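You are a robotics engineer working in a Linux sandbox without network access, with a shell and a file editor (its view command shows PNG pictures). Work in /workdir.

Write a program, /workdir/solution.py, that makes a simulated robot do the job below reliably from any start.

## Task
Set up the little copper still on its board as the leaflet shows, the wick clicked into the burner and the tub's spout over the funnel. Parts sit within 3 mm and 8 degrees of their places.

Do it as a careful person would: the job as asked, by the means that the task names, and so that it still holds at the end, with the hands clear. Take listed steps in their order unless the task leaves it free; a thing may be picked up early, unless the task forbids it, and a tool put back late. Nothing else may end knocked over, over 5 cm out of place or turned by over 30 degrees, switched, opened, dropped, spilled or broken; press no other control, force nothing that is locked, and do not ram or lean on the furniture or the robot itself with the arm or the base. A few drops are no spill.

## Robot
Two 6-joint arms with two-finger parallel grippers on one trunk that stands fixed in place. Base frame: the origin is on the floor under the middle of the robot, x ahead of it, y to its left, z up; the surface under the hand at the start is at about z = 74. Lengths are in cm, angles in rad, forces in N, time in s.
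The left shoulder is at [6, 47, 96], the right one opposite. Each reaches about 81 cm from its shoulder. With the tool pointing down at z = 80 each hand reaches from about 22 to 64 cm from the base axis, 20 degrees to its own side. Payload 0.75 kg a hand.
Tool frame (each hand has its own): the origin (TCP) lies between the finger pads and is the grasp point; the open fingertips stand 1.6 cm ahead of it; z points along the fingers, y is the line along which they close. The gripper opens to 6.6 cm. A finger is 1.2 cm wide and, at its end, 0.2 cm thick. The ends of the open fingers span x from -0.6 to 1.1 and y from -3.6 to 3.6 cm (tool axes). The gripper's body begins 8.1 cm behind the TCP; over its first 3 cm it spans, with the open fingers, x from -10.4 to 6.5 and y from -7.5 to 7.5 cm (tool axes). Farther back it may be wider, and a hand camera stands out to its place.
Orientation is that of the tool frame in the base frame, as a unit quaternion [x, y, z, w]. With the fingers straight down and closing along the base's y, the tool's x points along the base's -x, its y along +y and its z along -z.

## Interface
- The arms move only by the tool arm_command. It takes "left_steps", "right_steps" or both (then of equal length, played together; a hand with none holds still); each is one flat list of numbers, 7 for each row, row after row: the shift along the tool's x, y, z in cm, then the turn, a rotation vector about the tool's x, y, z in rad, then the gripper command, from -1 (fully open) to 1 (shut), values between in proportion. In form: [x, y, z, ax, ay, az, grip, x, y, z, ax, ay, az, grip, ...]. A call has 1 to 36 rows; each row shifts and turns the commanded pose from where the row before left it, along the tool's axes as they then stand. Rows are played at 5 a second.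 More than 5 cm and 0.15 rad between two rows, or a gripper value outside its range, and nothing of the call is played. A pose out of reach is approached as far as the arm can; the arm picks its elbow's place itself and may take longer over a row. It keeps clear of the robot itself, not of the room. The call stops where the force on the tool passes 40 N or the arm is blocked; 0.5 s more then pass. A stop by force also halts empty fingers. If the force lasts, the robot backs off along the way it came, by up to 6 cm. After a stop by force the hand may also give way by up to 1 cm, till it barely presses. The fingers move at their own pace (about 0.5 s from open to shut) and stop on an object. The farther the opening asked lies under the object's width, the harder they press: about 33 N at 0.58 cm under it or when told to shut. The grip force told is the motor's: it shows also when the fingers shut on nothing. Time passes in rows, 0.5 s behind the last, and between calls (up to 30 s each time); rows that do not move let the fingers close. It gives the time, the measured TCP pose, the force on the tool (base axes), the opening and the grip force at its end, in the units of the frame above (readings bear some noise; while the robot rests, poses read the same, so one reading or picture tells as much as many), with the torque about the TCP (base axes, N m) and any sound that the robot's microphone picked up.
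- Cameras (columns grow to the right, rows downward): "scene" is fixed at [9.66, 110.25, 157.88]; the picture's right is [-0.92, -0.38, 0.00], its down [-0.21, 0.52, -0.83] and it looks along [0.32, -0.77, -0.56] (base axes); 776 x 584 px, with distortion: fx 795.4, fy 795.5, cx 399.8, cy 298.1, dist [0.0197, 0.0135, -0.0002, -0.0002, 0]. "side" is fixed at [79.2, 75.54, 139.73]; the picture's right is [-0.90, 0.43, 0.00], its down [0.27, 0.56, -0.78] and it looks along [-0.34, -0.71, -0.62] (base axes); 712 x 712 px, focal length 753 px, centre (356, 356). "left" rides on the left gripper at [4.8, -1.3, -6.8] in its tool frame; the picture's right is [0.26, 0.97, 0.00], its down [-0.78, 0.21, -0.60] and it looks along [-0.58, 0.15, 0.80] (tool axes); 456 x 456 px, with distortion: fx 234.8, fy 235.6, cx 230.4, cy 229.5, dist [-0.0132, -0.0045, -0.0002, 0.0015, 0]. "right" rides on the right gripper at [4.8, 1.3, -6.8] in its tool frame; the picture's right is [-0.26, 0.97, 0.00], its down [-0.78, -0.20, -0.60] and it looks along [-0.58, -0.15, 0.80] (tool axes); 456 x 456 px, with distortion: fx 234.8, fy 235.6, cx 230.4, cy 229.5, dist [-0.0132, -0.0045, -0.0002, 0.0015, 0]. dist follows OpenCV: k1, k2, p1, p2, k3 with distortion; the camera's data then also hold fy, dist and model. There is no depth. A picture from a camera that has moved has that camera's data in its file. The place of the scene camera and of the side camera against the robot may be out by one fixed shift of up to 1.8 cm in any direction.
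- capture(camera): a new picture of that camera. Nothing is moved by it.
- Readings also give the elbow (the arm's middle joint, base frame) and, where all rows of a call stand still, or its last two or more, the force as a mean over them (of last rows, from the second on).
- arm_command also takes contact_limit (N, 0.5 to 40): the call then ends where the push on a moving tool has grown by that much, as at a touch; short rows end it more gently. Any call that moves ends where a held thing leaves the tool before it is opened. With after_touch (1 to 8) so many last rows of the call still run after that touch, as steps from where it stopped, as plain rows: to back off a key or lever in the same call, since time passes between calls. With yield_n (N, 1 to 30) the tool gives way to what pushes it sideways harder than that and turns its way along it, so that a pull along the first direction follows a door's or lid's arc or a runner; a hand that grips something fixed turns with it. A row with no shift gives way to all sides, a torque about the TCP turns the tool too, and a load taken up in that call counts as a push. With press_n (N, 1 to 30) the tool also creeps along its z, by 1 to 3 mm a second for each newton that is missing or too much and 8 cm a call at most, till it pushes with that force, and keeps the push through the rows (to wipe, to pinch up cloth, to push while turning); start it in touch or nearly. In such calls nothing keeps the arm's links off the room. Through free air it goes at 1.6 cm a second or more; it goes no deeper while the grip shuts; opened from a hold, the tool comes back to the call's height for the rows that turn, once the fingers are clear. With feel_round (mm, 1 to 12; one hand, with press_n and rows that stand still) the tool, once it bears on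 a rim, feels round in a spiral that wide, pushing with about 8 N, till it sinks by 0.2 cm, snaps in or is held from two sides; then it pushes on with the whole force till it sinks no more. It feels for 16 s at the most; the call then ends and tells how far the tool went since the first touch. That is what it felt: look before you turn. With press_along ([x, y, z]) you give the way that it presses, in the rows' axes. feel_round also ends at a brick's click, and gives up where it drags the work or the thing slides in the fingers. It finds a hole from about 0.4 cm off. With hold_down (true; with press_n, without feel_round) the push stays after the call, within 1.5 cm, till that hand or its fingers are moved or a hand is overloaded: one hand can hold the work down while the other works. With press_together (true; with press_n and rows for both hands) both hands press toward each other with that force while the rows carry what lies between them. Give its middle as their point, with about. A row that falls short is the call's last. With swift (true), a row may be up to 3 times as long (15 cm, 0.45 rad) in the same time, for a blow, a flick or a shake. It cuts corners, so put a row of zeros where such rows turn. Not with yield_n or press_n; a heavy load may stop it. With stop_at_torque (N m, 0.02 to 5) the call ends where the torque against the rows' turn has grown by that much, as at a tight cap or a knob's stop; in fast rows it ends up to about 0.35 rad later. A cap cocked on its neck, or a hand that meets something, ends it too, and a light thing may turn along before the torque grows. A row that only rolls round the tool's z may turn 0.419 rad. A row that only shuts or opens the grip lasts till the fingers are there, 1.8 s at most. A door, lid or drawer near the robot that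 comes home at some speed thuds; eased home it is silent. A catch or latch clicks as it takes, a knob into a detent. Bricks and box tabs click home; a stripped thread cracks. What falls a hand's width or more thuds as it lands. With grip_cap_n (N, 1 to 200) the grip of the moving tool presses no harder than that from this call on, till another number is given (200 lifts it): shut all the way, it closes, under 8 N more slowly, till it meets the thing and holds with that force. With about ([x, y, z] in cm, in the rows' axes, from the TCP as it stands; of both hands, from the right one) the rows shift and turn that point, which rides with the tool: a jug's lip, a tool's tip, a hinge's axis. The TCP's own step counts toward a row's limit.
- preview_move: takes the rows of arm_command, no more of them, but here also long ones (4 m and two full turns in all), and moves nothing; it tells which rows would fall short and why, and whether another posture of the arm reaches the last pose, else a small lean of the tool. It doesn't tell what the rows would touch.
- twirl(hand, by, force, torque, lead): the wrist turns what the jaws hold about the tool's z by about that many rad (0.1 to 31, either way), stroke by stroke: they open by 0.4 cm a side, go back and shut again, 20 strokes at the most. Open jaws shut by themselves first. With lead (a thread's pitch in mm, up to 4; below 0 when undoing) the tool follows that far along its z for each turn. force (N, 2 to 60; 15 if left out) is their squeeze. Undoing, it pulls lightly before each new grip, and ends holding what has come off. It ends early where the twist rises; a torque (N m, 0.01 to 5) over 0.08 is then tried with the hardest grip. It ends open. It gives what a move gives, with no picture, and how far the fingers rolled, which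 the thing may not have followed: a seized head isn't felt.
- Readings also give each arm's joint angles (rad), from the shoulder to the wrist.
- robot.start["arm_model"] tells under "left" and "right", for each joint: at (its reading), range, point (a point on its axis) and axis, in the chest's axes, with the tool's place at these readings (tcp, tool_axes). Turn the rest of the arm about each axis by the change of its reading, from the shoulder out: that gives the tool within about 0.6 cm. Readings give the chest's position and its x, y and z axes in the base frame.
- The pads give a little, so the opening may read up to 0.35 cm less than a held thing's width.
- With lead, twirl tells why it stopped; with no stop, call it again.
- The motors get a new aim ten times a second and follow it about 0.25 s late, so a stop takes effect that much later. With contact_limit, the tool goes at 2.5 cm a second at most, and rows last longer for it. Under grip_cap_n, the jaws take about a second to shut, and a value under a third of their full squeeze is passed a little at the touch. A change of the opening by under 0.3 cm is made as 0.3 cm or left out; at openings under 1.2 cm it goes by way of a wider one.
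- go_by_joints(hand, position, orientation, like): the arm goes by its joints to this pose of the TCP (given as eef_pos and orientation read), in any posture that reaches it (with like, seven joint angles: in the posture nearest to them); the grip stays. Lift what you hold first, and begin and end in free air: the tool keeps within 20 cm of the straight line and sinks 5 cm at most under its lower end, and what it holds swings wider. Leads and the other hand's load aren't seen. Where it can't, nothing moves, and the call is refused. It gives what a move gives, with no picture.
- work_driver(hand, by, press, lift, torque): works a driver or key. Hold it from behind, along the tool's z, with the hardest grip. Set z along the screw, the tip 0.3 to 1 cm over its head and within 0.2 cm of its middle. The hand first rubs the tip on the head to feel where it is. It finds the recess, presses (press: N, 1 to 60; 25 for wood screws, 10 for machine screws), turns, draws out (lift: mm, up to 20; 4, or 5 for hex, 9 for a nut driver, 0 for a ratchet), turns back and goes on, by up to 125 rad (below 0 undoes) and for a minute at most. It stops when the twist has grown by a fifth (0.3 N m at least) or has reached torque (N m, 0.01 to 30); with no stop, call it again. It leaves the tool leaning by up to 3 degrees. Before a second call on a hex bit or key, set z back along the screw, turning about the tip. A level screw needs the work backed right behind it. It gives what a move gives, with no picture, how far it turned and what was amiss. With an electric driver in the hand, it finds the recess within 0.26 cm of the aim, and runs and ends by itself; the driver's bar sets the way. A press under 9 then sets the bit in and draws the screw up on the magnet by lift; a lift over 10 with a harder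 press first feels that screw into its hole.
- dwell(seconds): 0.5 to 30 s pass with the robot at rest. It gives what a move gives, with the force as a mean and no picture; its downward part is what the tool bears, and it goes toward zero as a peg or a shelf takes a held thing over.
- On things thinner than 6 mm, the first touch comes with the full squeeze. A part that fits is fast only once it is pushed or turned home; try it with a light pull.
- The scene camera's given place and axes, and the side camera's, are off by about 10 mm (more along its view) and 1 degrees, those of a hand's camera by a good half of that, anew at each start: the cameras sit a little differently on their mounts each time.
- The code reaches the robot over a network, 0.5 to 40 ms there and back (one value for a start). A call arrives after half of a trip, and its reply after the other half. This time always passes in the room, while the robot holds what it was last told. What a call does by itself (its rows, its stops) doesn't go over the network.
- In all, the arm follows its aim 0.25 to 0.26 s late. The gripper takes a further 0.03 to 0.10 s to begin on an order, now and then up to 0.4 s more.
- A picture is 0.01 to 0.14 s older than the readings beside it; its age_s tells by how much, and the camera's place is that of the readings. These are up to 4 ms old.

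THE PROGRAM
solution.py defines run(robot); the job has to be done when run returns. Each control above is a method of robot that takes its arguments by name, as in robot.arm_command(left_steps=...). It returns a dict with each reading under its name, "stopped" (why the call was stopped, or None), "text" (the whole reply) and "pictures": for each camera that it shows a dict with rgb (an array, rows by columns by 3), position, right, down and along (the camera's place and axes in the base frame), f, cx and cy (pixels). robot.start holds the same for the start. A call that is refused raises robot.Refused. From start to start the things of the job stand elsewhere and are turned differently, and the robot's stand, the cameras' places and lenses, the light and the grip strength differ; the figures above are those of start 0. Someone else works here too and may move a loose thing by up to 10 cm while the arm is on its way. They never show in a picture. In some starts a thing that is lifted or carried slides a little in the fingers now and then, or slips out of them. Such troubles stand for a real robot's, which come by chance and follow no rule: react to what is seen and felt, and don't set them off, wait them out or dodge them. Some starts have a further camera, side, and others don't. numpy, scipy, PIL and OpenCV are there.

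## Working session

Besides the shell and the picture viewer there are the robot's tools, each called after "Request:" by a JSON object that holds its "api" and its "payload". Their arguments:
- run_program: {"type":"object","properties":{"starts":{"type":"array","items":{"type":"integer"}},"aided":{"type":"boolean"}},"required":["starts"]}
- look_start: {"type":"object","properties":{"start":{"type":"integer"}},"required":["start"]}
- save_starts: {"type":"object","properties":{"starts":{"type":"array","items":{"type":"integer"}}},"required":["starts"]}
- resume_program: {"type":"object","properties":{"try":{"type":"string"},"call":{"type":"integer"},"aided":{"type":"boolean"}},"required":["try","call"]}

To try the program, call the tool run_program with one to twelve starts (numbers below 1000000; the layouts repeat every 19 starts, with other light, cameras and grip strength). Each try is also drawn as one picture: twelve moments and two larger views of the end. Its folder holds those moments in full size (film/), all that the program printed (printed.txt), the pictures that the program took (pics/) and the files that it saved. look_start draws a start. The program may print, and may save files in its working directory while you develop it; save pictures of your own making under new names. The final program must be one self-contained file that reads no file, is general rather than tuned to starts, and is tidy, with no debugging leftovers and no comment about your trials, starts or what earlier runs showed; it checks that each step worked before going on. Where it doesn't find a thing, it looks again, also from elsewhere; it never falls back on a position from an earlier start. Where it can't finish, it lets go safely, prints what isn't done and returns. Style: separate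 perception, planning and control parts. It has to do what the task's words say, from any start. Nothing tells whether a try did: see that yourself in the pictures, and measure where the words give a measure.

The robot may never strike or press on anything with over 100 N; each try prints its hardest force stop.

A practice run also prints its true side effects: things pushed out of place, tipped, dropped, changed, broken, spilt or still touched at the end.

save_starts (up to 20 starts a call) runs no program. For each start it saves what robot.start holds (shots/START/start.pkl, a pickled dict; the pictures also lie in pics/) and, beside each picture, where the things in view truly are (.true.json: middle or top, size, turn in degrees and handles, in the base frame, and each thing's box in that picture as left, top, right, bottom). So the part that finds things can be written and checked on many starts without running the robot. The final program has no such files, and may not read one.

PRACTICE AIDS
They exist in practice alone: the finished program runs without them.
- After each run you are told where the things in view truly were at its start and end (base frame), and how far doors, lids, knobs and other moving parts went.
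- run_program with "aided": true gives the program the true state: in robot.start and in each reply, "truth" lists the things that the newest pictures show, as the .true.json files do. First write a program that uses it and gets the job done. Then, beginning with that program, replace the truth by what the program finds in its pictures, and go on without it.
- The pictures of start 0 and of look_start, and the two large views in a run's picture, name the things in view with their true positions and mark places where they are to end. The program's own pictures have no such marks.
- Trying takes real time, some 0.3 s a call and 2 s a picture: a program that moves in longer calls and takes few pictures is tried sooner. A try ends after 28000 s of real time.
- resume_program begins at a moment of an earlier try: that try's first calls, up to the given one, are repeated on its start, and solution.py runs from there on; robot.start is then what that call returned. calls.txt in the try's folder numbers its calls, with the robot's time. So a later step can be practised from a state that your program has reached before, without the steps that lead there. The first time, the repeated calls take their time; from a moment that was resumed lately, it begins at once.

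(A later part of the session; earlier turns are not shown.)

View /workdir/v/a.png

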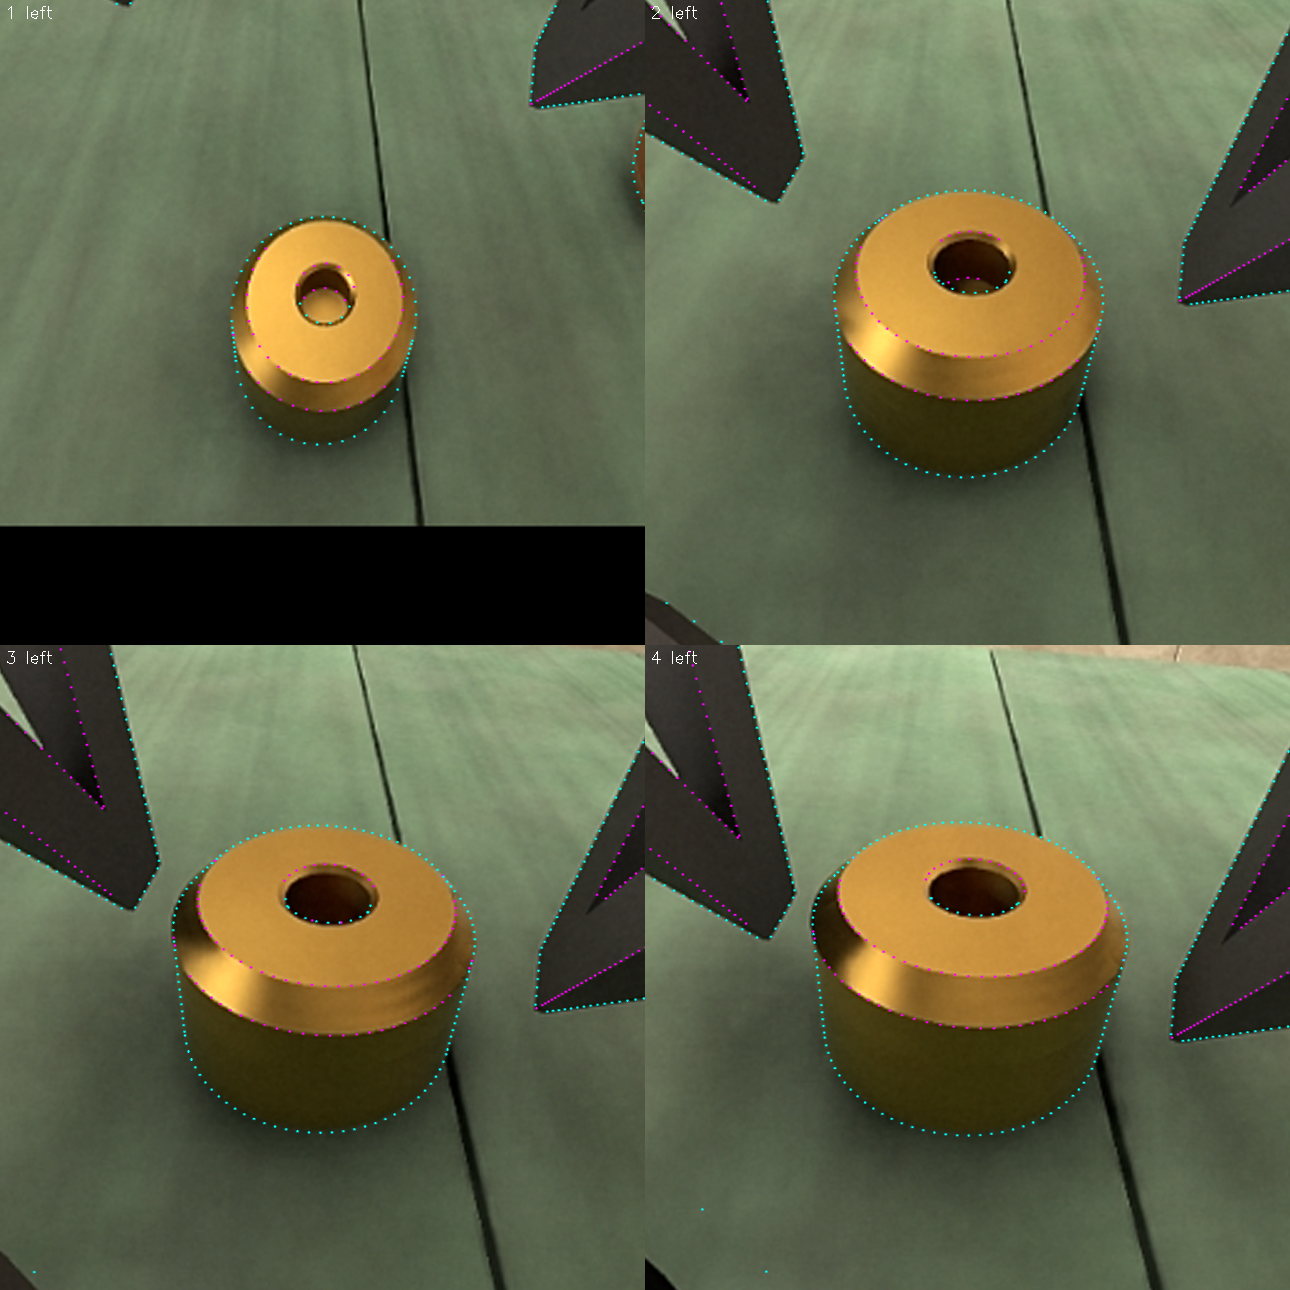

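```bash
cd /workdir && python dev/see.py 018_start7 4 5 half=160 n=2; tail -8 runs/018_start7/calls.txt; ls runs/018_start7/film | head -20
```

```text
26 59.5 s capture
27 60.6 s arm_command
28 60.6 s capture
29 62.3 s arm_command
30 64.4 s arm_command
31 64.4 s capture
32 66.0 s arm_command
33 66.7 s go_by_joints
00_0s.png
01_6s.png
02_6s.png
03_12s.png
04_12s.png
05_18s.png
06_18s.png
07_56s.png
08_56s.png
09_62s.png
10_62s.png
11_67s.png
```

View /workdir/v/a.png

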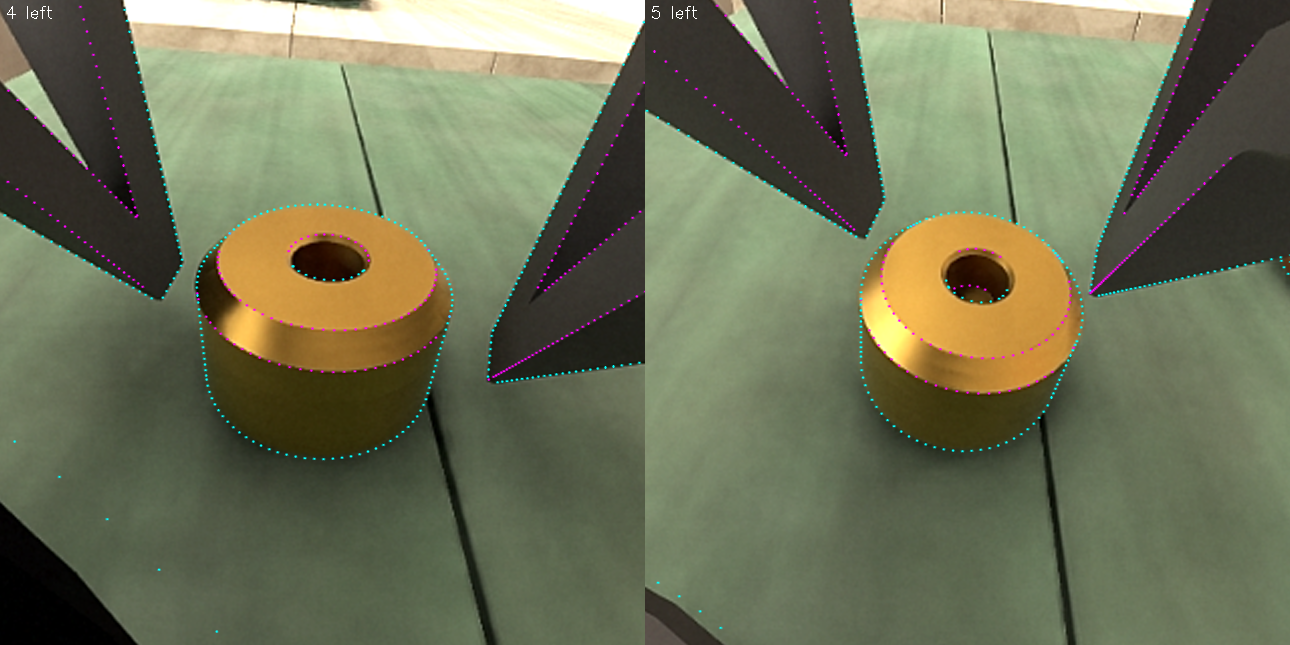

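Request:
{"api": "run_program", "payload": {"starts": [8,9,13,14], "aided": true}}

```text
start 8: the program ran to its end; ended at 238 s after 241 calls; force stops 0; side effects: none; picture: runs/019_start8/film.png
truly, at the start (base frame, cm): still board middle [44.8, 2.6, 75.5], turned -89.0 degrees; spirit burner middle [29.1, 44.2, 75.3], turned 96.0 degrees; iron trivet middle [36.3, 30.1, 77.1], turned -164.0 degrees; copper boiler middle [52.3, 27.3, 78.4], turned -87.0 degrees; mash sieve middle [41.2, 56.8, 75.6], turned -174.0 degrees; copper helmet middle [54.6, 40.4, 77.3], turned 9.0 degrees; oak pillar middle [41.9, -23.8, 78.3], turned -32.0 degrees; cooling tub middle [57.5, -8.0, 77.9], turned -87.0 degrees; copper coil middle [48.6, -40.4, 78.2], turned 103.0 degrees; swan neck pipe middle [33.6, 0.2, 79.5], turned -89.0 degrees; dial thermometer middle [45.4, 46.5, 75.7], turned 18.0 degrees; blue flask middle [60.0, -25.5, 76.8], turned -42.0 degrees; small funnel middle [41.7, -31.6, 75.5], turned -136.0 degrees; wick plug middle [31.6, 19.6, 75.9], turned 134.0 degrees; pipe holder middle [33.5, 3.3, 76.5], turned -89.0 degrees; leaflet middle [75.5, 6.9, 87.3], turned -92.0 degrees
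truly, at the end (base frame, cm): still board middle [44.8, 2.6, 75.5], turned -89.0 degrees; spirit burner middle [44.5, 10.5, 76.7], turned -48.0 degrees; iron trivet middle [44.7, 10.6, 78.5], turned 133.0 degrees; copper boiler middle [44.8, 10.7, 85.4], turned -110.0 degrees; mash sieve middle [41.2, 56.8, 75.6], turned -174.0 degrees; copper helmet middle [54.6, 40.4, 77.3], turned 9.0 degrees; oak pillar middle [41.9, -23.8, 78.3], turned -32.0 degrees; cooling tub middle [57.5, -8.0, 77.9], turned -87.0 degrees; copper coil middle [48.6, -40.4, 78.2], turned 103.0 degrees; swan neck pipe middle [33.6, 0.2, 79.5], turned -89.0 degrees; dial thermometer middle [45.4, 46.5, 75.7], turned 18.0 degrees; blue flask middle [60.0, -25.5, 76.8], turned -42.0 degrees; small funnel middle [41.7, -31.6, 75.5], turned -136.0 degrees; wick plug middle [31.6, 19.6, 75.9], turned 134.0 degrees

start 9: the program ran to its end; ended at 58 s after 24 calls; force stops 0; side effects: none; picture: runs/019_start9/film.png
truly, at the start (base frame, cm): still board middle [46.2, -3.1, 75.5], turned -96.0 degrees; spirit burner middle [31.5, 48.2, 75.3], turned 91.0 degrees; iron trivet middle [50.2, 50.4, 77.1], turned -179.0 degrees; copper boiler middle [55.1, 26.8, 78.4], turned 10.0 degrees; mash sieve middle [44.2, 39.4, 75.6], turned -94.0 degrees; copper helmet middle [62.8, 43.6, 77.3], turned 32.0 degrees; oak pillar middle [59.3, -14.0, 78.3], turned -24.0 degrees; cooling tub middle [61.7, -33.3, 77.9], turned -11.0 degrees; copper coil middle [28.7, -40.0, 78.2], turned 14.0 degrees; swan neck pipe middle [28.8, -6.0, 79.5], turned -91.0 degrees; dial thermometer middle [29.5, 9.8, 76.5], turned -83.0 degrees; blue flask middle [50.2, -39.4, 76.8], turned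 -76.0 degrees; small funnel middle [36.0, -24.5, 75.5], turned 24.0 degrees; wick plug middle [29.7, 25.2, 75.0], turned -105.0 degrees; pipe holder middle [28.9, -2.9, 76.5], turned -91.0 degrees
truly, at the end (base frame, cm): still board middle [46.2, -3.1, 75.5], turned -96.0 degrees; spirit burner middle [37.2, 48.6, 75.3], turned 92.0 degrees; iron trivet middle [50.2, 50.4, 77.1], turned -179.0 degrees; copper boiler middle [55.1, 26.8, 78.4], turned 10.0 degrees; mash sieve middle [44.2, 39.4, 75.6], turned -94.0 degrees; copper helmet middle [62.8, 43.6, 77.3], turned 32.0 degrees; oak pillar middle [59.3, -14.0, 78.3], turned -24.0 degrees; cooling tub middle [61.7, -33.3, 77.9], turned -11.0 degrees; copper coil middle [28.7, -40.0, 78.2], turned 14.0 degrees; swan neck pipe middle [28.8, -6.0, 79.5], turned -91.0 degrees; dial thermometer middle [29.5, 9.8, 76.5], turned -83.0 degrees; blue flask middle [50.2, -39.4, 76.8], turned -76.0 degrees; small funnel middle [36.0, -24.5, 75.5], turned 24.0 degrees; wick plug middle [29.7, 25.2, 75.0], turned -105.0 degrees
ile "/workdir/src/l_skills.py", line 40, in pick
    self.confirm([side], name)
    ~~~~~~~~~~~~^^^^^^^^^^^^^^
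  File "/workdir/src/l_skills.py", line 26, in confirm
    raise Trouble(f"the {name} is not where it was believed to be")
<run_path>.Trouble: the burner is not where it was believed to be

start 13: the program ran to its end; ended at 167 s after 198 calls; force stops 0; side effects: trial burner is still touched; picture: runs/019_start13/film.png
truly, at the start (base frame, cm): still board middle [49.7, 5.9, 75.5], turned -93.0 degrees; spirit burner middle [35.0, 39.4, 75.3], turned -124.0 degrees; iron trivet middle [45.0, 31.8, 77.1], turned -13.0 degrees; copper boiler middle [58.0, 29.3, 78.4], turned -5.0 degrees; mash sieve middle [60.0, 38.9, 75.6], turned -95.0 degrees; copper helmet middle [68.3, 45.2, 77.3], turned 96.0 degrees; oak pillar middle [62.1, -33.0, 78.3], turned 90.0 degrees; cooling tub middle [58.3, -18.9, 77.9], turned -5.0 degrees; copper coil middle [36.1, -33.9, 78.2], turned -142.0 degrees; swan neck pipe middle [33.5, 7.0, 79.5], turned -91.0 degrees; dial thermometer middle [66.8, 12.3, 75.7], turned 166.0 degrees; blue flask middle [39.5, -21.7, 76.8], turned -1.0 degrees; small funnel middle [47.0, -36.0, 75.5], turned -65.0 degrees; wick plug middle [35.7, 31.6, 75.0], turned -95.0 degrees; pipe holder middle [33.6, 10.0, 76.5], turned -91.0 degrees
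truly, at the end (base frame, cm): still board middle [49.7, 6.0, 75.5], turned -93.0 degrees; spirit burner middle [50.1, 13.9, 76.7], turned 136.0 degrees; iron trivet middle [45.0, 31.8, 77.1], turned -13.0 degrees; copper boiler middle [58.0, 29.3, 78.4], turned -5.0 degrees; mash sieve middle [60.0, 38.9, 75.6], turned -95.0 degrees; copper helmet middle [68.3, 45.2, 77.3], turned 96.0 degrees; oak pillar middle [62.1, -33.0, 78.3], turned 90.0 degrees; cooling tub middle [58.3, -18.9, 77.9], turned -5.0 degrees; copper coil middle [36.1, -33.9, 78.2], turned -142.0 degrees; swan neck pipe middle [33.5, 7.0, 79.5], turned -91.0 degrees; dial thermometer middle [66.8, 12.3, 75.7], turned 166.0 degrees; blue flask middle [39.5, -21.7, 76.8], turned -1.0 degrees; small funnel middle [47.0, -36.0, 75.5], turned -65.0 degrees; wick plug middle [35.7, 31.6, 75.0], turned -95.0 degrees; pipe holder middle [33.6, 10.0, 76.5], turned -91.0 degrees; leaflet middle [82.2, -2.3, 87.3], turned -88.0 degrees
 step
    self.handler.place(move.name, move.seat)
    ~~~~~~~~~~~~~~~~~~^^^^^^^^^^^^^^^^^^^^^^
  File "<string>", line 35, in g
  File "/workdir/src/l_skills.py", line 81, in place
    raise Trouble(f"the {name} does not go into its place")
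<run_path>.Trouble: the burner does not go into its place

start 14: the program ran to its end; ended at 210 s after 203 calls; force stops 0; side effects: none; picture: runs/019_start14/film.png
truly, at the start (base frame, cm): still board middle [48.0, 10.0, 75.5], turned -90.0 degrees; spirit burner middle [40.7, 46.3, 75.3], turned 31.0 degrees; iron trivet middle [35.2, 33.1, 77.1], turned 153.0 degrees; copper boiler middle [54.6, 40.2, 78.4], turned -173.0 degrees; mash sieve middle [30.9, 45.0, 75.6], turned -76.0 degrees; copper helmet middle [52.9, 57.5, 77.3], turned -133.0 degrees; oak pillar middle [49.4, -13.1, 78.3], turned 63.0 degrees; cooling tub middle [64.0, -18.5, 77.9], turned -120.0 degrees; copper coil middle [33.6, -21.0, 78.2], turned -153.0 degrees; swan neck pipe middle [30.4, 2.7, 79.5], turned -88.0 degrees; dial thermometer middle [34.5, 21.3, 75.7], turned 31.0 degrees; blue flask middle [63.3, -32.3, 76.8], turned 77.0 degrees; small funnel middle [37.6, 9.7, 75.5], turned 96.0 degrees; wick plug middle [58.2, 18.7, 75.0], turned 1.0 degrees; pipe holder middle [30.3, 5.7, 76.5], turned -88.0 degrees; leaflet middle [73.3, 16.6, 87.3], turned -87.0 degrees
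truly, at the end (base frame, cm): still board middle [48.0, 10.0, 75.5], turned -90.0 degrees; spirit burner middle [47.9, 18.0, 76.7], turned -55.0 degrees; iron trivet middle [48.0, 18.0, 78.5], turned 123.0 degrees; copper boiler middle [48.0, 18.1, 85.4], turned 153.0 degrees; mash sieve middle [30.9, 45.0, 75.6], turned -76.0 degrees; copper helmet middle [52.9, 57.5, 77.3], turned -133.0 degrees; oak pillar middle [49.4, -13.1, 78.3], turned 63.0 degrees; cooling tub middle [64.0, -18.5, 77.9], turned -120.0 degrees; copper coil middle [33.6, -21.0, 78.2], turned -153.0 degrees; swan neck pipe middle [30.4, 2.7, 79.5], turned -88.0 degrees; dial thermometer middle [34.5, 21.3, 75.7], turned 31.0 degrees; blue flask middle [63.3, -32.3, 76.8], turned 77.0 degrees; small funnel middle [37.6, 9.7, 75.5], turned 96.0 degrees; wick plug middle [58.2, 18.7, 75.0], turned 1.0 degrees; pipe holder middle [30.3, 5.7, 76.5], turned -88.0 degrees
```

```bash
cd /workdir && sed -n 17,200p runs/019_start14/log.txt | cut -c1-170
```

```text
  23.7 c20  pick burner col(left [41.22 46.65 76.54] lean10 b55 rise10.5)
  56.4 c22   L1 l burner=84 moved [-0.09 -0.    0.  ] | boi88 hel93 sie95 0.31s
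  58.0 c24   L2 l burner=80 moved [-0.01 -0.02 -0.  ] | hel92 sie65 0.42s
  60.2 c26   L3 l burner=81 moved [ 0.01 -0.    0.  ] | hel92 0.35s
  61.7 c28   L4 l burner=83 moved [-0.  0. -0.] | hel93 0.19s
  63.3 c29   opening 0.00 -> 4.51
  65.4 c31   L5 l burner=85 inhand [-0.13 -0.18 -0.01] | boi94 hel94 sie99 0.33s
  67.1 c32  place burner seat(board )
  70.8 c33   take_view right [48.57 18.33 75.81] ['burner', 'board']
  76.8 c36   L6 r board=86 moved [-0.17 -0.1   0.  ] | tri89 bur89 the89 fun100 0.51s
  76.8 c36   L7 l board=85 moved [-0.04  0.01  0.  ] | bur82 0.31s
  76.8 c38   L8 r burner=95 inhand [-0.04  0.01 -0.  ] | boa85 tri88 the87 fun100 0.12s
  76.8 c38   L9 l burner=81 inhand [ 0.02 -0.02  0.01] | boa85 0.42s
  76.8 c38   insert burner seat(board ) ['right', 'left'] [0 0 0]
  79.5 c41    L10 r burner=90 inhand [ 0.01  0.01 -0.01] | boa83 tri87 the87 fun101 0.26s
  79.5 c41    L11 l burner=87 inhand [0.01 0.   0.  ] | boa75 0.24s
  79.5 c41    steer h3.10 lack [-0.22 -0.09 -0.09] tilt [-0.09  0.15  0.  ] doubt 0.03 true [-0.1 -0.1 -0.1] F [ 1.1 -1.2  3. ]
  81.4 c44    L12 r burner=92 inhand [ 0.    0.01 -0.  ] | boa83 tri88 the88 fun100 0.12s
  81.4 c44    L13 l burner=86 inhand [-0.  0. -0.] | boa74 0.23s
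  81.4 c44    steer h1.90 lack [ 0.03 -0.    0.03] tilt [-0.25  0.12  0.  ] doubt 0.02 true [ 0.1  0.  -0.1] F [ 2.4 -1.1  2.4]
  82.7 c47    L14 r burner=88 inhand [ 0.    0.01 -0.01] | boa82 tri86 the91 fun100 0.21s
  82.7 c47    L15 l burner=86 inhand [-0. -0. -0.] | boa76 0.23s
  82.7 c47    steer h1.20 lack [ 0.04 -0.    0.1 ] tilt [-0.33  0.13  0.  ] doubt 0.02 true [ 0.1  0.  -0. ] F [ 1.3 -1.   2.7]
  84.1 c50    L16 r burner=86 inhand [-0.    0.01 -0.01] | boa82 tri87 the92 fun101 0.20s
  84.1 c50    L17 l burner=86 inhand [ 0.01 -0.01  0.01] | boa75 0.22s
  84.1 c50    steer h1.05 lack [0.01 0.03 0.03] tilt [-0.24  0.16  0.  ] doubt 0.02 true [ 0.1   0.1  -0.05] F [-8.   5.7  1.3]
  85.9 c53    L18 r burner=88 inhand [ 0.   -0.02  0.  ] | boa82 tri88 the89 fun101 0.22s
  85.9 c53    L19 l burner=89 inhand [ 0.03 -0.   -0.  ] | boa73 0.35s
  85.9 c53    steer h-0.15 lack [ 0.03 -0.06 -0.19] tilt [-0.26 -0.31  0.  ] doubt 0.03 true [ 0.1   0.   -0.35] F [ 1.3 -2.   5.9]
  85.9 c53   release burner seat(board ) ['right', 'left'] 9.29
  88.7 c54    opening 5.80 -> 5.81
  88.7 c56    L20 r burner=92 moved [-0.02  0.02  0.01] | tri87 the90 fun101 boa81 0.11s
  88.7 c56    L21 l burner=88 moved [ 0.   -0.01  0.  ] | boa71 0.34s
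  91.3 c59    L22 r burner=90 moved [-0.   -0.01 -0.  ] | tri88 the89 fun101 boa84 0.15s
  91.3 c59    L23 l burner=89 moved [0.02 0.   0.  ] | boa74 0.31s
  92.9 c60    settle burner [ 0.01 -0.06 -0.05 -0.37 -0.41  0.  ]
  92.9 c60  pick trivet col(left [35.01 29.43 80.56] lean9 b-7 rise10.5)
  95.8 c62   L24 l trivet=86 moved [ 0.02 -0.1   0.01] | hol97 boa88 the82 sie98 fun86 0.40s
  97.7 c64   L25 l trivet=87 moved [ 0. -0. -0.] | hol81 boa71 the90 0.33s
  99.8 c66   L26 l trivet=88 moved [ 0. -0. -0.] | hol90 boa75 the90 0.32s
 101.2 c68   L27 l trivet=87 moved [ 0.  0. -0.] | hol83 boa83 the89 0.35s
 102.5 c70   L28 l trivet=87 moved [ 0. -0. -0.] | hol82 boa80 the91 0.31s
 103.8 c72   L29 l trivet=86 moved [-0.  0.  0.] | hol82 boa64 the90 0.35s
 105.2 c73   opening 0.00 -> 0.40
 107.4 c75   L30 l trivet=86 inhand [-0.15 -0.11 -0.01] | hol95 boa80 the91 0.45s
 109.2 c76  place trivet seat(board )
 109.2 c76   park right
 116.5 c78   take_view right [48.36 18.21 75.83] ['trivet', 'board']
 121.4 c81   L31 r board=86 moved [ 0.05 -0.   -0.  ] | hol93 pip91 tri88 the91 fun96 bur93 0.45s
 121.4 c81   L32 l board=87 moved [ 0.02 -0.02  0.  ] | tri54 pil90 fun94 bur79 0.35s
 121.4 c83   L33 r trivet=92 inhand [-0.03  0.01  0.17] | hol92 pip94 boa87 bur92 the91 fun94 0.17s
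 121.4 c83   L34 l trivet=89 inhand [-0.06 -0.16  0.19] | boa89 pil94 fun94 0.42s
 121.4 c83   insert trivet seat(board ) ['right', 'left'] [0 0 0]
 124.2 c86    L35 r trivet=91 inhand [ 0.    0.01 -0.  ] | hol92 pip89 boa85 bur89 the89 fun97 0.35s
 124.2 c86    L36 l trivet=87 inhand [-0.01 -0.01  0.06] | boa87 bur81 fun99 0.35s
 124.2 c86    steer h3.10 lack [-0.01  0.16 -0.08] tilt [ 0.08 -0.19 -0.  ] doubt 0.02 true [ 0.   0.2 -0.1] F [ 1.4 -1.2  1.4]
 126.5 c89    L37 r trivet=89 inhand [-0.    0.01  0.  ] | hol92 pip92 boa83 bur88 the88 fun98 0.34s
 126.5 c89    L38 l trivet=85 inhand [ 0.   -0.01  0.03] | boa85 bur77 fun99 0.32s
 126.5 c89    steer h1.90 lack [-0.08 -0.06 -0.01] tilt [ 0.13 -0.19 -0.  ] doubt 0.02 true [-0.1  0.  -0.1] F [ 0.8 -0.5  1.7]
 128.3 c92    L39 r trivet=89 inhand [0.   0.01 0.  ] | hol88 pip91 boa84 bur86 the89 fun98 0.32s
 128.3 c92    L40 l trivet=86 inhand [-0.01 -0.01  0.01] | boa84 bur87 fun99 0.31s
 128.3 c92    steer h1.20 lack [-0.02 -0.03  0.03] tilt [ 0.16 -0.24 -0.  ] doubt 0.02 true [ 0.   0.  -0.1] F [ 2.6 -1.3  1.9]
 129.7 c95    L41 r trivet=88 inhand [0.   0.01 0.  ] | hol90 pip92 boa83 bur87 the90 fun98 0.30s
 129.7 c95    L42 l trivet=86 inhand [-0.   -0.01  0.  ] | boa84 bur91 fun99 0.33s
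 129.7 c95    steer h1.05 lack [ 0.1  -0.09  0.12] tilt [ 0.09 -0.46 -0.  ] doubt 0.02 true [0.1  0.   0.05] F [-1.3  1.2  0.9]
 131.3 c98    L43 r trivet=87 inhand [0.   0.01 0.  ] | hol86 pip92 boa84 bur89 the89 fun98 0.33s
 131.3 c98    L44 l trivet=85 inhand [-0.   -0.01  0.  ] | boa82 bur83 fun99 0.33s
 131.3 c98    steer h0.95 lack [-0.17  0.17 -0.13] tilt [ 0.43  0.11 -0.  ] doubt 0.02 true [-0.1   0.2  -0.25] F [-8.8  8.  -1.4]
 133.0 c101    L45 r trivet=87 inhand [ 0.    0.01 -0.  ] | hol88 pip91 boa83 bur89 the91 fun97 0.32s
 133.0 c101    L46 l trivet=86 inhand [-0.   -0.01 -0.  ] | boa85 bur93 fun99 0.32s
 133.0 c101    steer h0.85 lack [ 0.18 -0.14  0.14] tilt [ 0.05 -0.42 -0.  ] doubt 0.02 true [ 0.2  -0.1   0.05] F [ 8.6 -7.9 -4.4]
 134.6 c104    L47 r trivet=87 inhand [0.   0.   0.01] | hol89 pip91 boa84 bur90 the90 fun97 0.31s
 134.6 c104    L48 l trivet=84 inhand [-0.01 -0.   -0.01] | boa85 bur85 fun99 0.30s
 134.6 c104    steer h0.80 lack [-0.17  0.09 -0.07] tilt [ 0.48  0.1  -0.  ] doubt 0.02 true [-0.2  0.2 -0.2] F [-9.1  6.9 -2.1]
 136.2 c107    L49 r trivet=88 inhand [-0.01  0.    0.  ] | hol89 pip91 boa82 bur90 the90 fun97 0.33s
 136.2 c107    L50 l trivet=83 inhand [ 0.01 -0.    0.  ] | boa85 bur92 fun99 0.31s
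 136.2 c107    steer h0.80 lack [ 0.12 -0.04  0.14] tilt [ 0.15 -0.29 -0.  ] doubt 0.02 true [0.1 0.  0. ] F [ 9.8 -7.2 -5.2]
 138.2 c110    L51 r trivet=85 inhand [0.01 0.02 0.  ] | hol88 pip90 boa85 bur92 the90 fun98 0.33s
 138.2 c110    L52 l trivet=81 inhand [ 0.   -0.03 -0.  ] | boa82 bur93 fun99 0.33s
 138.2 c110    steer h-0.15 lack [-0.06 -0.04 -0.27] tilt [ 0.25 -0.1  -0.  ] doubt 0.02 true [-0.1   0.   -0.45] F [-5.7  4.4 -0.1]
 138.2 c110   release trivet seat(board ) ['right', 'left'] 9.29
 140.6 c111    opening 1.58 -> 1.60
 140.6 c113    L53 r trivet=87 moved [ 0.02  0.01 -0.1 ] | hol89 pip90 the89 fun97 boa86 bur91 0.40s
 140.6 c113    L54 l trivet=80 moved [-0.01 -0.04  0.  ] | fun98 boa84 bur93 0.78s
 144.0 c116    L55 r trivet=87 moved [ 0.01  0.02 -0.  ] | hol89 pip89 the90 fun98 boa85 bur91 0.35s
 144.0 c116    L56 l trivet=82 moved [-0.01 -0.03  0.  ] | fun99 boa87 bur88 0.37s
 146.0 c117    settle trivet [-0.06 -0.01 -0.02  0.1   0.08 -0.  ]
 146.0 c117  pick boiler col(left [54.88 40.59 83.14] lean20 b-3 rise10.5)
 149.0 c119   L57 l boiler=80 moved [-0.03 -0.03  0.  ] | hel85 wic70 0.38s
 150.9 c121   L58 l boiler=82 moved [-0. -0.  0.] | wic62 0.33s
 152.8 c123   L59 l boiler=84 moved [ 0.   -0.01  0.  ] |  0.30s
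 154.2 c125   L60 l boiler=82 moved [-0. -0.  0.] |  0.30s
 155.4 c127   L61 l boiler=82 moved [-0.  0. -0.] |  0.19s
 157.1 c128   opening 0.00 -> 5.18
 159.2 c130   L62 l boiler=82 inhand [ 0.15 -0.01  0.03] |  0.32s
 160.8 c131  place boiler seat(trivet )
 163.3 c132   take_view right [48.48 18.1  81.44] ['boiler', 'trivet']
 164.2 c135   L63 r board=86 moved [0.01 0.01 0.  ] | hol91 boi94 the78 tri74 bur95 0.42s
 164.2 c135   L64 l board=88 moved [-0. -0. -0.] | boi80 0.26s
 164.2 c137   L65 r boiler=94 inhand [ 0.01 -0.   -0.04] | boa86 tri72 bur86 hol92 the76 0.24s
 164.2 c137   L66 l boiler=80 inhand [-0.   -0.01  0.03] | boa88 0.48s
 164.2 c137   insert boiler seat(trivet ) ['right', 'left'] [0 0 0]
 167.0 c140    L67 r boiler=94 inhand [-0.   -0.   -0.01] | boa86 tri71 bur91 hol92 the79 0.14s
 167.0 c140    L68 l boiler=80 inhand [0.   0.   0.01] | boa88 0.41s
 167.0 c140    steer h3.10 lack [ 0.27 -0.15  0.08] tilt [-0.12 -0.49 -0.  ] doubt 0.04 true [ 0.2 -0.3  0.3] F [ 1.3 -1.1  0. ]
 169.0 c143    L69 r boiler=95 inhand [-0. -0.  0.] | boa84 tri70 bur94 hol92 the77 0.15s
 169.0 c143    L70 l boiler=79 inhand [0. 0. 0.] | boa87 pil93 0.45s
 169.0 c143    steer h1.90 lack [-0.09 -0.04 -0.1 ] tilt [-0.14 -0.32 -0.  ] doubt 0.03 true [-0.2 -0.2  0.2] F [ 1.6 -1.5  0.7]
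 170.9 c146    L71 r boiler=95 inhand [-0.   -0.01  0.01] | boa86 tri71 bur91 hol92 the76 0.14s
 170.9 c146    L72 l boiler=78 inhand [ 0.01 -0.    0.02] | boa88 pil93 0.44s
 170.9 c146    steer h1.20 lack [0.04 0.09 0.02] tilt [-0.01 -0.41 -0.  ] doubt 0.03 true [-0.1  0.   0.3] F [2.  0.2 1. ]
 172.5 c149    L73 r boiler=94 inhand [ 0. -0.  0.] | boa84 tri67 bur85 hol92 the73 0.14s
 172.5 c149    L74 l boiler=78 inhand [0. 0. 0.] | boa88 pil91 0.44s
 172.5 c149    steer h1.05 lack [0.05 0.   0.03] tilt [-0.04 -0.42 -0.  ] doubt 0.03 true [ 0.   -0.1   0.25] F [ 1.  -2.1  1. ]
 174.0 c152    L75 r boiler=94 inhand [ 0. -0. -0.] | boa85 tri70 bur89 hol93 the75 0.13s
 174.0 c152    L76 l boiler=78 inhand [-0.  0.  0.] | boa88 pil94 0.44s
 174.0 c152    steer h0.95 lack [-0.17  0.01 -0.03] tilt [ 0.24 -0.43 -0.  ] doubt 0.03 true [-0.3  -0.1   0.15] F [-3.3  1.7 -1.7]
 175.6 c155    L77 r boiler=94 inhand [-0.01  0.   -0.  ] | boa85 tri68 hol91 the72 0.14s
 175.6 c155    L78 l boiler=80 inhand [ 0.01 -0.    0.  ] | boa87 0.44s
 175.6 c155    steer h0.85 lack [0.14 0.02 0.1 ] tilt [-0.16 -0.59 -0.  ] doubt 0.03 true [ 0.   -0.1   0.35] F [10.7 -6.2 -4.2]
 177.2 c158    L79 r boiler=94 inhand [ 0.01 -0.01  0.  ] | boa84 tri71 bur87 hol92 the74 0.14s
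 177.2 c158    L80 l boiler=80 inhand [-0.01  0.01 -0.  ] | boa90 pil92 0.42s
 177.2 c158    steer h0.80 lack [-0.13 -0.05 -0.11] tilt [ 0.23 -0.5  -0.  ] doubt 0.03 true [-0.2 -0.2  0.1] F [-8.2  5.9 -3.2]
 178.7 c161    L81 r boiler=94 inhand [-0. -0. -0.] | boa85 tri69 hol92 the77 0.14s
 178.7 c161    L82 l boiler=78 inhand [0. 0. 0.] | boa86 0.42s
 178.7 c161    steer h0.80 lack [ 0.14 -0.04  0.12] tilt [-0.05 -0.63 -0.  ] doubt 0.03 true [ 0.  -0.2  0.4] F [ 8.7 -6.6 -3.8]
 180.6 c164    L83 r boiler=96 inhand [-0.01 -0.01  0.  ] | boa84 tri66 hol91 the73 0.23s
 180.6 c164    L84 l boiler=81 inhand [-0.02  0.01  0.01] | boa87 0.37s
 180.6 c164    steer h-0.15 lack [-0.02  0.02 -0.34] tilt [ 0.33 -0.22 -0.  ] doubt 0.05 true [-0.1  -0.1  -0.15] F [-4.7  2.3  2. ]
 182.0 c167    L85 r boiler=95 inhand [ 0.01 -0.02 -0.01] | boa84 tri65 hol89 the76 0.23s
 182.0 c167    L86 l boiler=80 inhand [ 0.01  0.02 -0.  ] | boa86 0.49s
 182.0 c167    steer h-0.15 lack [-0.08  0.05 -0.33] tilt [ 0.29 -0.2  -0.  ] doubt 0.06 true [-0.1  -0.1  -0.15] F [-2.3  0.2  7.2]
 182.0 c167   insert boiler seat(trivet ) ['right', 'left'] [0 0 0]
 183.9 c170    L87 r boiler=95 inhand [-0.01 -0.    0.01] | boa84 tri71 bur79 hol92 the78 0.13s
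 183.9 c170    L88 l boiler=80 inhand [-0.06  0.02  0.01] | boa88 0.40s
 183.9 c170    steer h3.10 lack [-0.    0.03  0.29] tilt [0.36 0.05 0.  ] doubt 0.04 true [-0.1 -0.1  0.5] F [ 0.5 -0.3 -9.3]
 185.8 c173    L89 r boiler=94 inhand [-0. -0.  0.] | boa84 tri69 bur82 hol91 the80 0.14s
 185.8 c173    L90 l boiler=79 inhand [-0.02  0.01  0.01] | boa88 0.42s
 185.8 c173    steer h1.90 lack [-0.02 -0.2  -0.28] tilt [0.34 0.29 0.  ] doubt 0.04 true [-0.1 -0.3 -0. ] F [ 1.  -0.5  0.8]
 187.7 c176    L91 r boiler=94 inhand [ 0.   -0.01  0.  ] | boa86 tri73 bur73 hol93 the79 0.12s
 187.7 c176    L92 l boiler=78 inhand [-0.01  0.01  0.01] | boa89 pil94 0.39s
 187.7 c176    steer h1.20 lack [0.06 0.1  0.04] tilt [0.3  0.22 0.  ] doubt 0.04 true [0.  0.  0.3] F [ 1.4 -0.1  0.7]
 189.2 c179    L93 r boiler=95 inhand [ 0. -0.  0.] | boa85 tri72 bur80 hol92 the76 0.13s
 189.2 c179    L94 l boiler=79 inhand [-0.  0. -0.] | boa88 pil91 0.42s
 189.2 c179    steer h1.05 lack [-0.03 -0.1   0.05] tilt [0.22 0.23 0.  ] doubt 0.04 true [-0.1  -0.2   0.25] F [ 1.  -1.   0.6]
 190.7 c182    L95 r boiler=94 inhand [ 0.   -0.   -0.01] | boa85 tri71 hol92 the78 0.13s
 190.7 c182    L96 l boiler=78 inhand [-0.  0.  0.] | boa88 pil90 0.38s
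 190.7 c182    steer h0.95 lack [-0.04  0.12 -0.01] tilt [0.49 0.29 0.  ] doubt 0.04 true [-0.1   0.    0.15] F [-8.5  6.3 -4.1]
 192.1 c185    L97 r boiler=95 inhand [-0. -0. -0.] | boa84 tri67 hol92 the77 0.13s
 192.1 c185    L98 l boiler=80 inhand [0. 0. 0.] | boa89 0.40s
 192.1 c185    steer h0.85 lack [ 0.13 -0.11  0.26] tilt [0.39 0.02 0.  ] doubt 0.04 true [ 0.1  -0.2   0.45] F [10.7 -7.5 -5.2]
 193.6 c188    L99 r boiler=95 inhand [-0. -0.  0.] | boa85 tri71 bur84 hol93 the79 0.12s
 193.6 c188    L100 l boiler=78 inhand [0. 0. 0.] | boa88 pil93 0.41s
 193.6 c188    steer h0.80 lack [-0.2   0.15 -0.22] tilt [0.52 0.34 0.  ] doubt 0.03 true [-0.2  0.   0. ] F [-6.6  4.7 -3.1]
 195.1 c191    L101 r boiler=96 inhand [-0.   -0.   -0.01] | boa85 tri66 hol92 the77 0.12s
 195.1 c191    L102 l boiler=79 inhand [0.   0.   0.01] | boa89 0.40s
 195.1 c191    steer h0.80 lack [ 0.19 -0.04  0.25] tilt [ 0.29 -0.06  0.  ] doubt 0.03 true [ 0.1 -0.1  0.4] F [11.3 -7.9 -4.7]
 196.8 c194    L103 r boiler=93 inhand [-0.   -0.02  0.01] | boa86 tri66 hol91 the75 0.21s
 196.8 c194    L104 l boiler=80 inhand [-0.    0.01 -0.01] | boa88 0.47s
 196.8 c194    steer h-0.15 lack [ 0.11 -0.07 -0.3 ] tilt [ 0.27 -0.02  0.  ] doubt 0.05 true [ 0.   -0.1  -0.15] F [-4.6  2.6  0.7]
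 196.8 c194   release boiler seat(trivet ) ['right', 'left'] 4.10
 198.8 c195    opening 6.48 -> 6.43
 198.8 c197    L105 r boiler=92 moved [ 0.   -0.03 -0.01] | hol90 the74 boa84 tri60 0.12s
 198.8 c197    L106 l boiler=79 moved [ 0.    0.03 -0.01] | boa89 0.58s
 201.7 c200    L107 r boiler=94 moved [-0.01 -0.01  0.02] | hol91 the79 boa85 tri64 0.12s
 201.7 c200    L108 l boiler=80 moved [ 0.01 -0.01  0.  ] | boa89 0.52s
 203.1 c201    settle boiler [ 0.1  -0.05 -0.15  0.36  0.05  0.  ]
 203.1 c201  park left
 205.7 c202  park right
 210.0 c203  END real 295 cpu 74
```

```bash
cd /workdir && python dev/see.py 019_start14 18 19 81 82 half=110 n=2; cat dev/ba2.py; cat dev/parts_fit.txt
```

```text
from partlib import *
F,V,NOM=pickle.load(open('fing2.pkl','rb')); MT={'left':V[20],'right':V[21]}
S=pickle.load(open('/workdir/runs/005_start10/shots.pkl','rb')); FG=[finger(1),finger(-1)]
first=not os.path.exists('ba2.pkl')
B1=pickle.load(open('ba1.pkl','rb')); use=[i for i,b in enumerate(B1) if b['score']>.5 and i>=4]
T0=B1[-1]['T']; T=dict(T0); views={i:B1[i]['view'] for i in use}
if not first: T,views,_=pickle.load(open('ba2.pkl','rb'))
pics={i:Picture(S[i]['cam'],S[i]['pic']) for i in use}; par=Par(); names=list(T); nP=len(par.x)
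for bl in eval(sys.argv[1]):
    SH=par.shapes(); N=nP+6*len(names)+6*len(use); H=np.zeros((N,N)); b=np.zeros(N)
    PERT={}
    for k,(n,_) in enumerate(par.keys):
        x=par.x.copy(); x[k]+=.002; new=par.build(n,x)
        for j,(a,c) in enumerate(zip(SH[n],new)):
            if differs(a,c): PERT.setdefault((n,j),[]).append((k,c))
    stat={n:[] for n in names}
    for u,i in enumerate(use):
        view=views[i]; hand=view@inverse(MT[S[i]['cam']]); B={n:(SH[n],T[n]) for n in T}
        B['fa']=(FG[0],hand@pose((0,3.295,0))); B['fb']=(FG[1],hand@pose((0,-3.295,0)))
        wanted=[n for n in T if np.linalg.norm(T[n][:3,3]-view[:3,3])<45]
        o=Outline(pics[i],view,B,wanted,step=3); wh,wo=o.candidates(round(2.5*bl+1)); m,w=soft_match(wh,wo,np.zeros(len(wh)),bl)
        J=np.zeros((len(m),N)); c=nP+6*len(names)+6*u; J[:,c:c+6]=-o.by_twist@adjoint(view[:3,3])
        dist=np.linalg.norm(o.points-view[:3,3],axis=1)
        for bi,n in enumerate(wanted):
            on=o.body==bi; c=nP+6*names.index(n); J[on,c:c+6]=o.by_twist[on]@adjoint(T[n][:3,3]); stat[n]+=list(zip(m[on&(dist<22)],w[on&(dist<22)]))
            for j in np.unique(o.solid[on]):
                k2=on&(o.solid==j); P=apply(inverse(T[n]),o.points[k2])
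                for k,new in PERT.get((n,j),[]): J[k2,k]=((remap(SH[n][j],new,P)-P)@T[n][:3,:3].T/.002*o.by_twist[k2,:3]).sum(1)
        w=w*.3*np.where(dist>25,.4,1); nz=np.flatnonzero(np.abs(J).sum(0)); J=J[:,nz]
        H[np.ix_(nz,nz)]+=J.T@(J*w[:,None]); b[nz]+=J.T@(w*m)
    def prior(ix,sig,e): ix=list(ix); H[ix,ix]+=1/np.array(sig)**2; b[ix]-=e/np.array(sig)**2
    prior(range(nP),[.1]*nP,par.x-par.x0)
    for k,n in enumerate(names):
        sig=[.03,.03,.001,1e-4,1e-4,.006]
        if n=='wick': sig=[.05,.05,.01,.02,.02,.02]
        if n in('pipe','thermometer'): sig=[.03,.03,.03,1e-3,1e-3,.006]
        prior(range(nP+6*k,nP+6*k+6),sig,difference(T[n],T0[n]))
    for u,i in enumerate(use): c=nP+6*len(names)+6*u; prior(range(c,c+6),[1]*3+[.05]*3,np.zeros(6))
    d=np.linalg.solve(H,b); par.x+=d[:nP]
    for k,n in enumerate(names): T[n]=nudged(T[n],d[nP+6*k:nP+6*k+6])
    for u,i in enumerate(use): c=nP+6*len(names)+6*u; views[i]=nudged(views[i],d[c:c+6])
for n in names:
    r=np.array(stat[n]); print('#',n,r[:,1].mean().round(2),np.sqrt((r[:,0]**2*r[:,1]).sum()/r[:,1].sum()).round(2),difference(T[n],T0[n])*[1,1,1,57,57,57])
open('parts_fit.txt','w').write(''.join(n+'='+par.text(n,fmt='%.2f')+'\n' for n in par.src))
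pickle.dump((T,views,par.shapes()),open('ba2.pkl','wb'))
board=[block((-15,F(-6.5),0),(15,F(6.5),F(1.2)),'walnut'),ring(4.53,4.78,F(1.2),1.78,'brass',-8),ring(2.42,2.68,F(1.2),1.78,'brass',-8),ring(2.15,2.40,F(1.2),1.78,'brass',F(11.5)),Lathe([(0,F(1.2)),(0.77,F(1.2)),(0.77,2.68),(0.60,2.88),(0,2.88)],'brass',pose((4,0,0)))]
burner=[Lathe([(0,0),(F(2.3),0),(F(2.3),2.14),(1.92,F(2.6)),(0.71,F(2.6)),(0.66,2.47),(0.66,1.51),(0,1.51)],'brass')]
trivet=[ring(4.02,F(4.4),0,1.16,'iron'),ring(4.02,F(4.4),5.01,F(6.2),'iron')]+[block((4.09,-0.78,1.16),(4.33,0.78,5.01),'iron',pose((0,0,0),rot_z(a*np.pi/2+np.pi/4))) for a in range(4)]
boiler=[Lathe([(0,0),(3.88,0),(3.88,F(0.6)),(4.73,F(0.6)),(5.39,2.42),(5.28,4.73),(4.11,6.45),(2.64,7.28),(2.64,F(8.8)),(2.38,F(8.8)),(2.38,6.74),(1.97,6.74),(1.97,6.54),(4,5),(4,1),(0,1)],'copper')]
sieve=[Lathe([(0,0),(F(2.2),0),(F(2.2),0.25),(0.29,0.25),(0.29,2.05),(0.74,2.05),(0.74,2.93),(0.61,F(3.2)),(0,F(3.2))],'steel')]
helmet=[Lathe([(0,0),(2.12,0),(2.12,0.80),(2.63,0.81),(F(2.9),2.80),(2.05,4.42),(0.93,5.32),(0,5.32)],'copper'),Lathe([(0.62,5.32),(0.94,5.32),(0.94,F(6.6)),(0.70,F(6.6)),(0.62,6.44)],'brass')]
pillar=[Lathe([(0,0),(2.41,0),(2.41,1.26),(1.72,1.70),(1.69,6.50),(F(2.6),7.18),(F(2.6),7.79),(1.37,7.79),(1.37,8.24),(1.20,F(8.5)),(0,F(8.5))],'oak')]
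tub=[Lathe([(0,0),(3.57,0),(3.57,F(7.8)),(3.28,F(7.8)),(3.28,1.11),(0,1.11)],'copper')]+tube([(F(3.5),2.04),(7.10,1.64),(F(7.5),1.36),(F(7.5),0.62)],F(0.3),'brass')
coil=[Lathe([(0,0),(F(3.2),0),(F(3.2),0.29),(0,0.29)],'copper'),Lathe([(2.10,0.29),(2.89,0.29),(2.89,5.70),(2.10,5.70)],'copper',rims=False),Lathe([(0,6.51),(0.91,6.51),(0.91,F(8.4)),(0.73,F(8.4)),(0.73,7),(0,7)],'brass')]
flask=[Lathe([(0,0),(2,0),(2,3.53),(0.98,4.37),(0.98,F(5.6)),(0.69,F(5.6)),(0.69,4.37),(0,4.37)],'glass')]
funnel=[Lathe([(0,0),(0.56,0),(0.56,1.01),(1.08,1.01),(1.08,1.38),(F(1.9),2.13),(F(1.9),F(3.1)),(1.69,F(3.1)),(1.69,2.09),(0,1)],'steel')]
wick=[Lathe([(0,0),(0.59,0),(0.59,0.83),(1,0.83),(1,1.74),(0.26,1.74),(0.26,F(2.6)),(0,F(2.6))],'steel')]
thermometer=[Lathe([(0,0),(0.30,0),(0.30,2.36),(F(1.9),2.36),(F(1.9),2.96),(1.78,F(3.4)),(0,F(3.4))],'steel')]
pipe=tube([(-6,4.45),(-6,6.07),(-5.88,6.68),(-5.13,6.97),(5.24,5.57),(5.96,4.76),(6,3.81),(6,1.53)],0.52,'copper')+[Lathe([(0,6.45),(0.69,6.45),(0.69,F(9.1)),(0.46,F(9.1)),(0.46,7.40),(0,7.40)],'brass',pose((-2.39,0,0))),Lathe([(0,3),(0.50,3),(0.50,4.08),(0.93,4.08),(0.93,4.45),(0,4.45)],'brass',pose((-6,0,0))),Lathe([(0,0),(0.50,0),(0.50,1.19),(0.93,1.19),(0.93,1.53),(0,1.53)],'brass',pose((6,0,0)))]
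holder=[block((F(-17.35),F(-2.6),0),(F(17.35),F(2.6),0.69),'oak'),ring(0.60,1.19,0.69,5.02,'oak',-2.93),ring(0.60,1.19,0.69,2.10,'oak',9.08),ring(0.40,1.19,0.69,2.93,'oak',-8.96),ring(0.67,1.20,0.69,2.10,'oak',-14.78),ring(0.67,1.19,0.69,2.10,'oak',14.78)]
```

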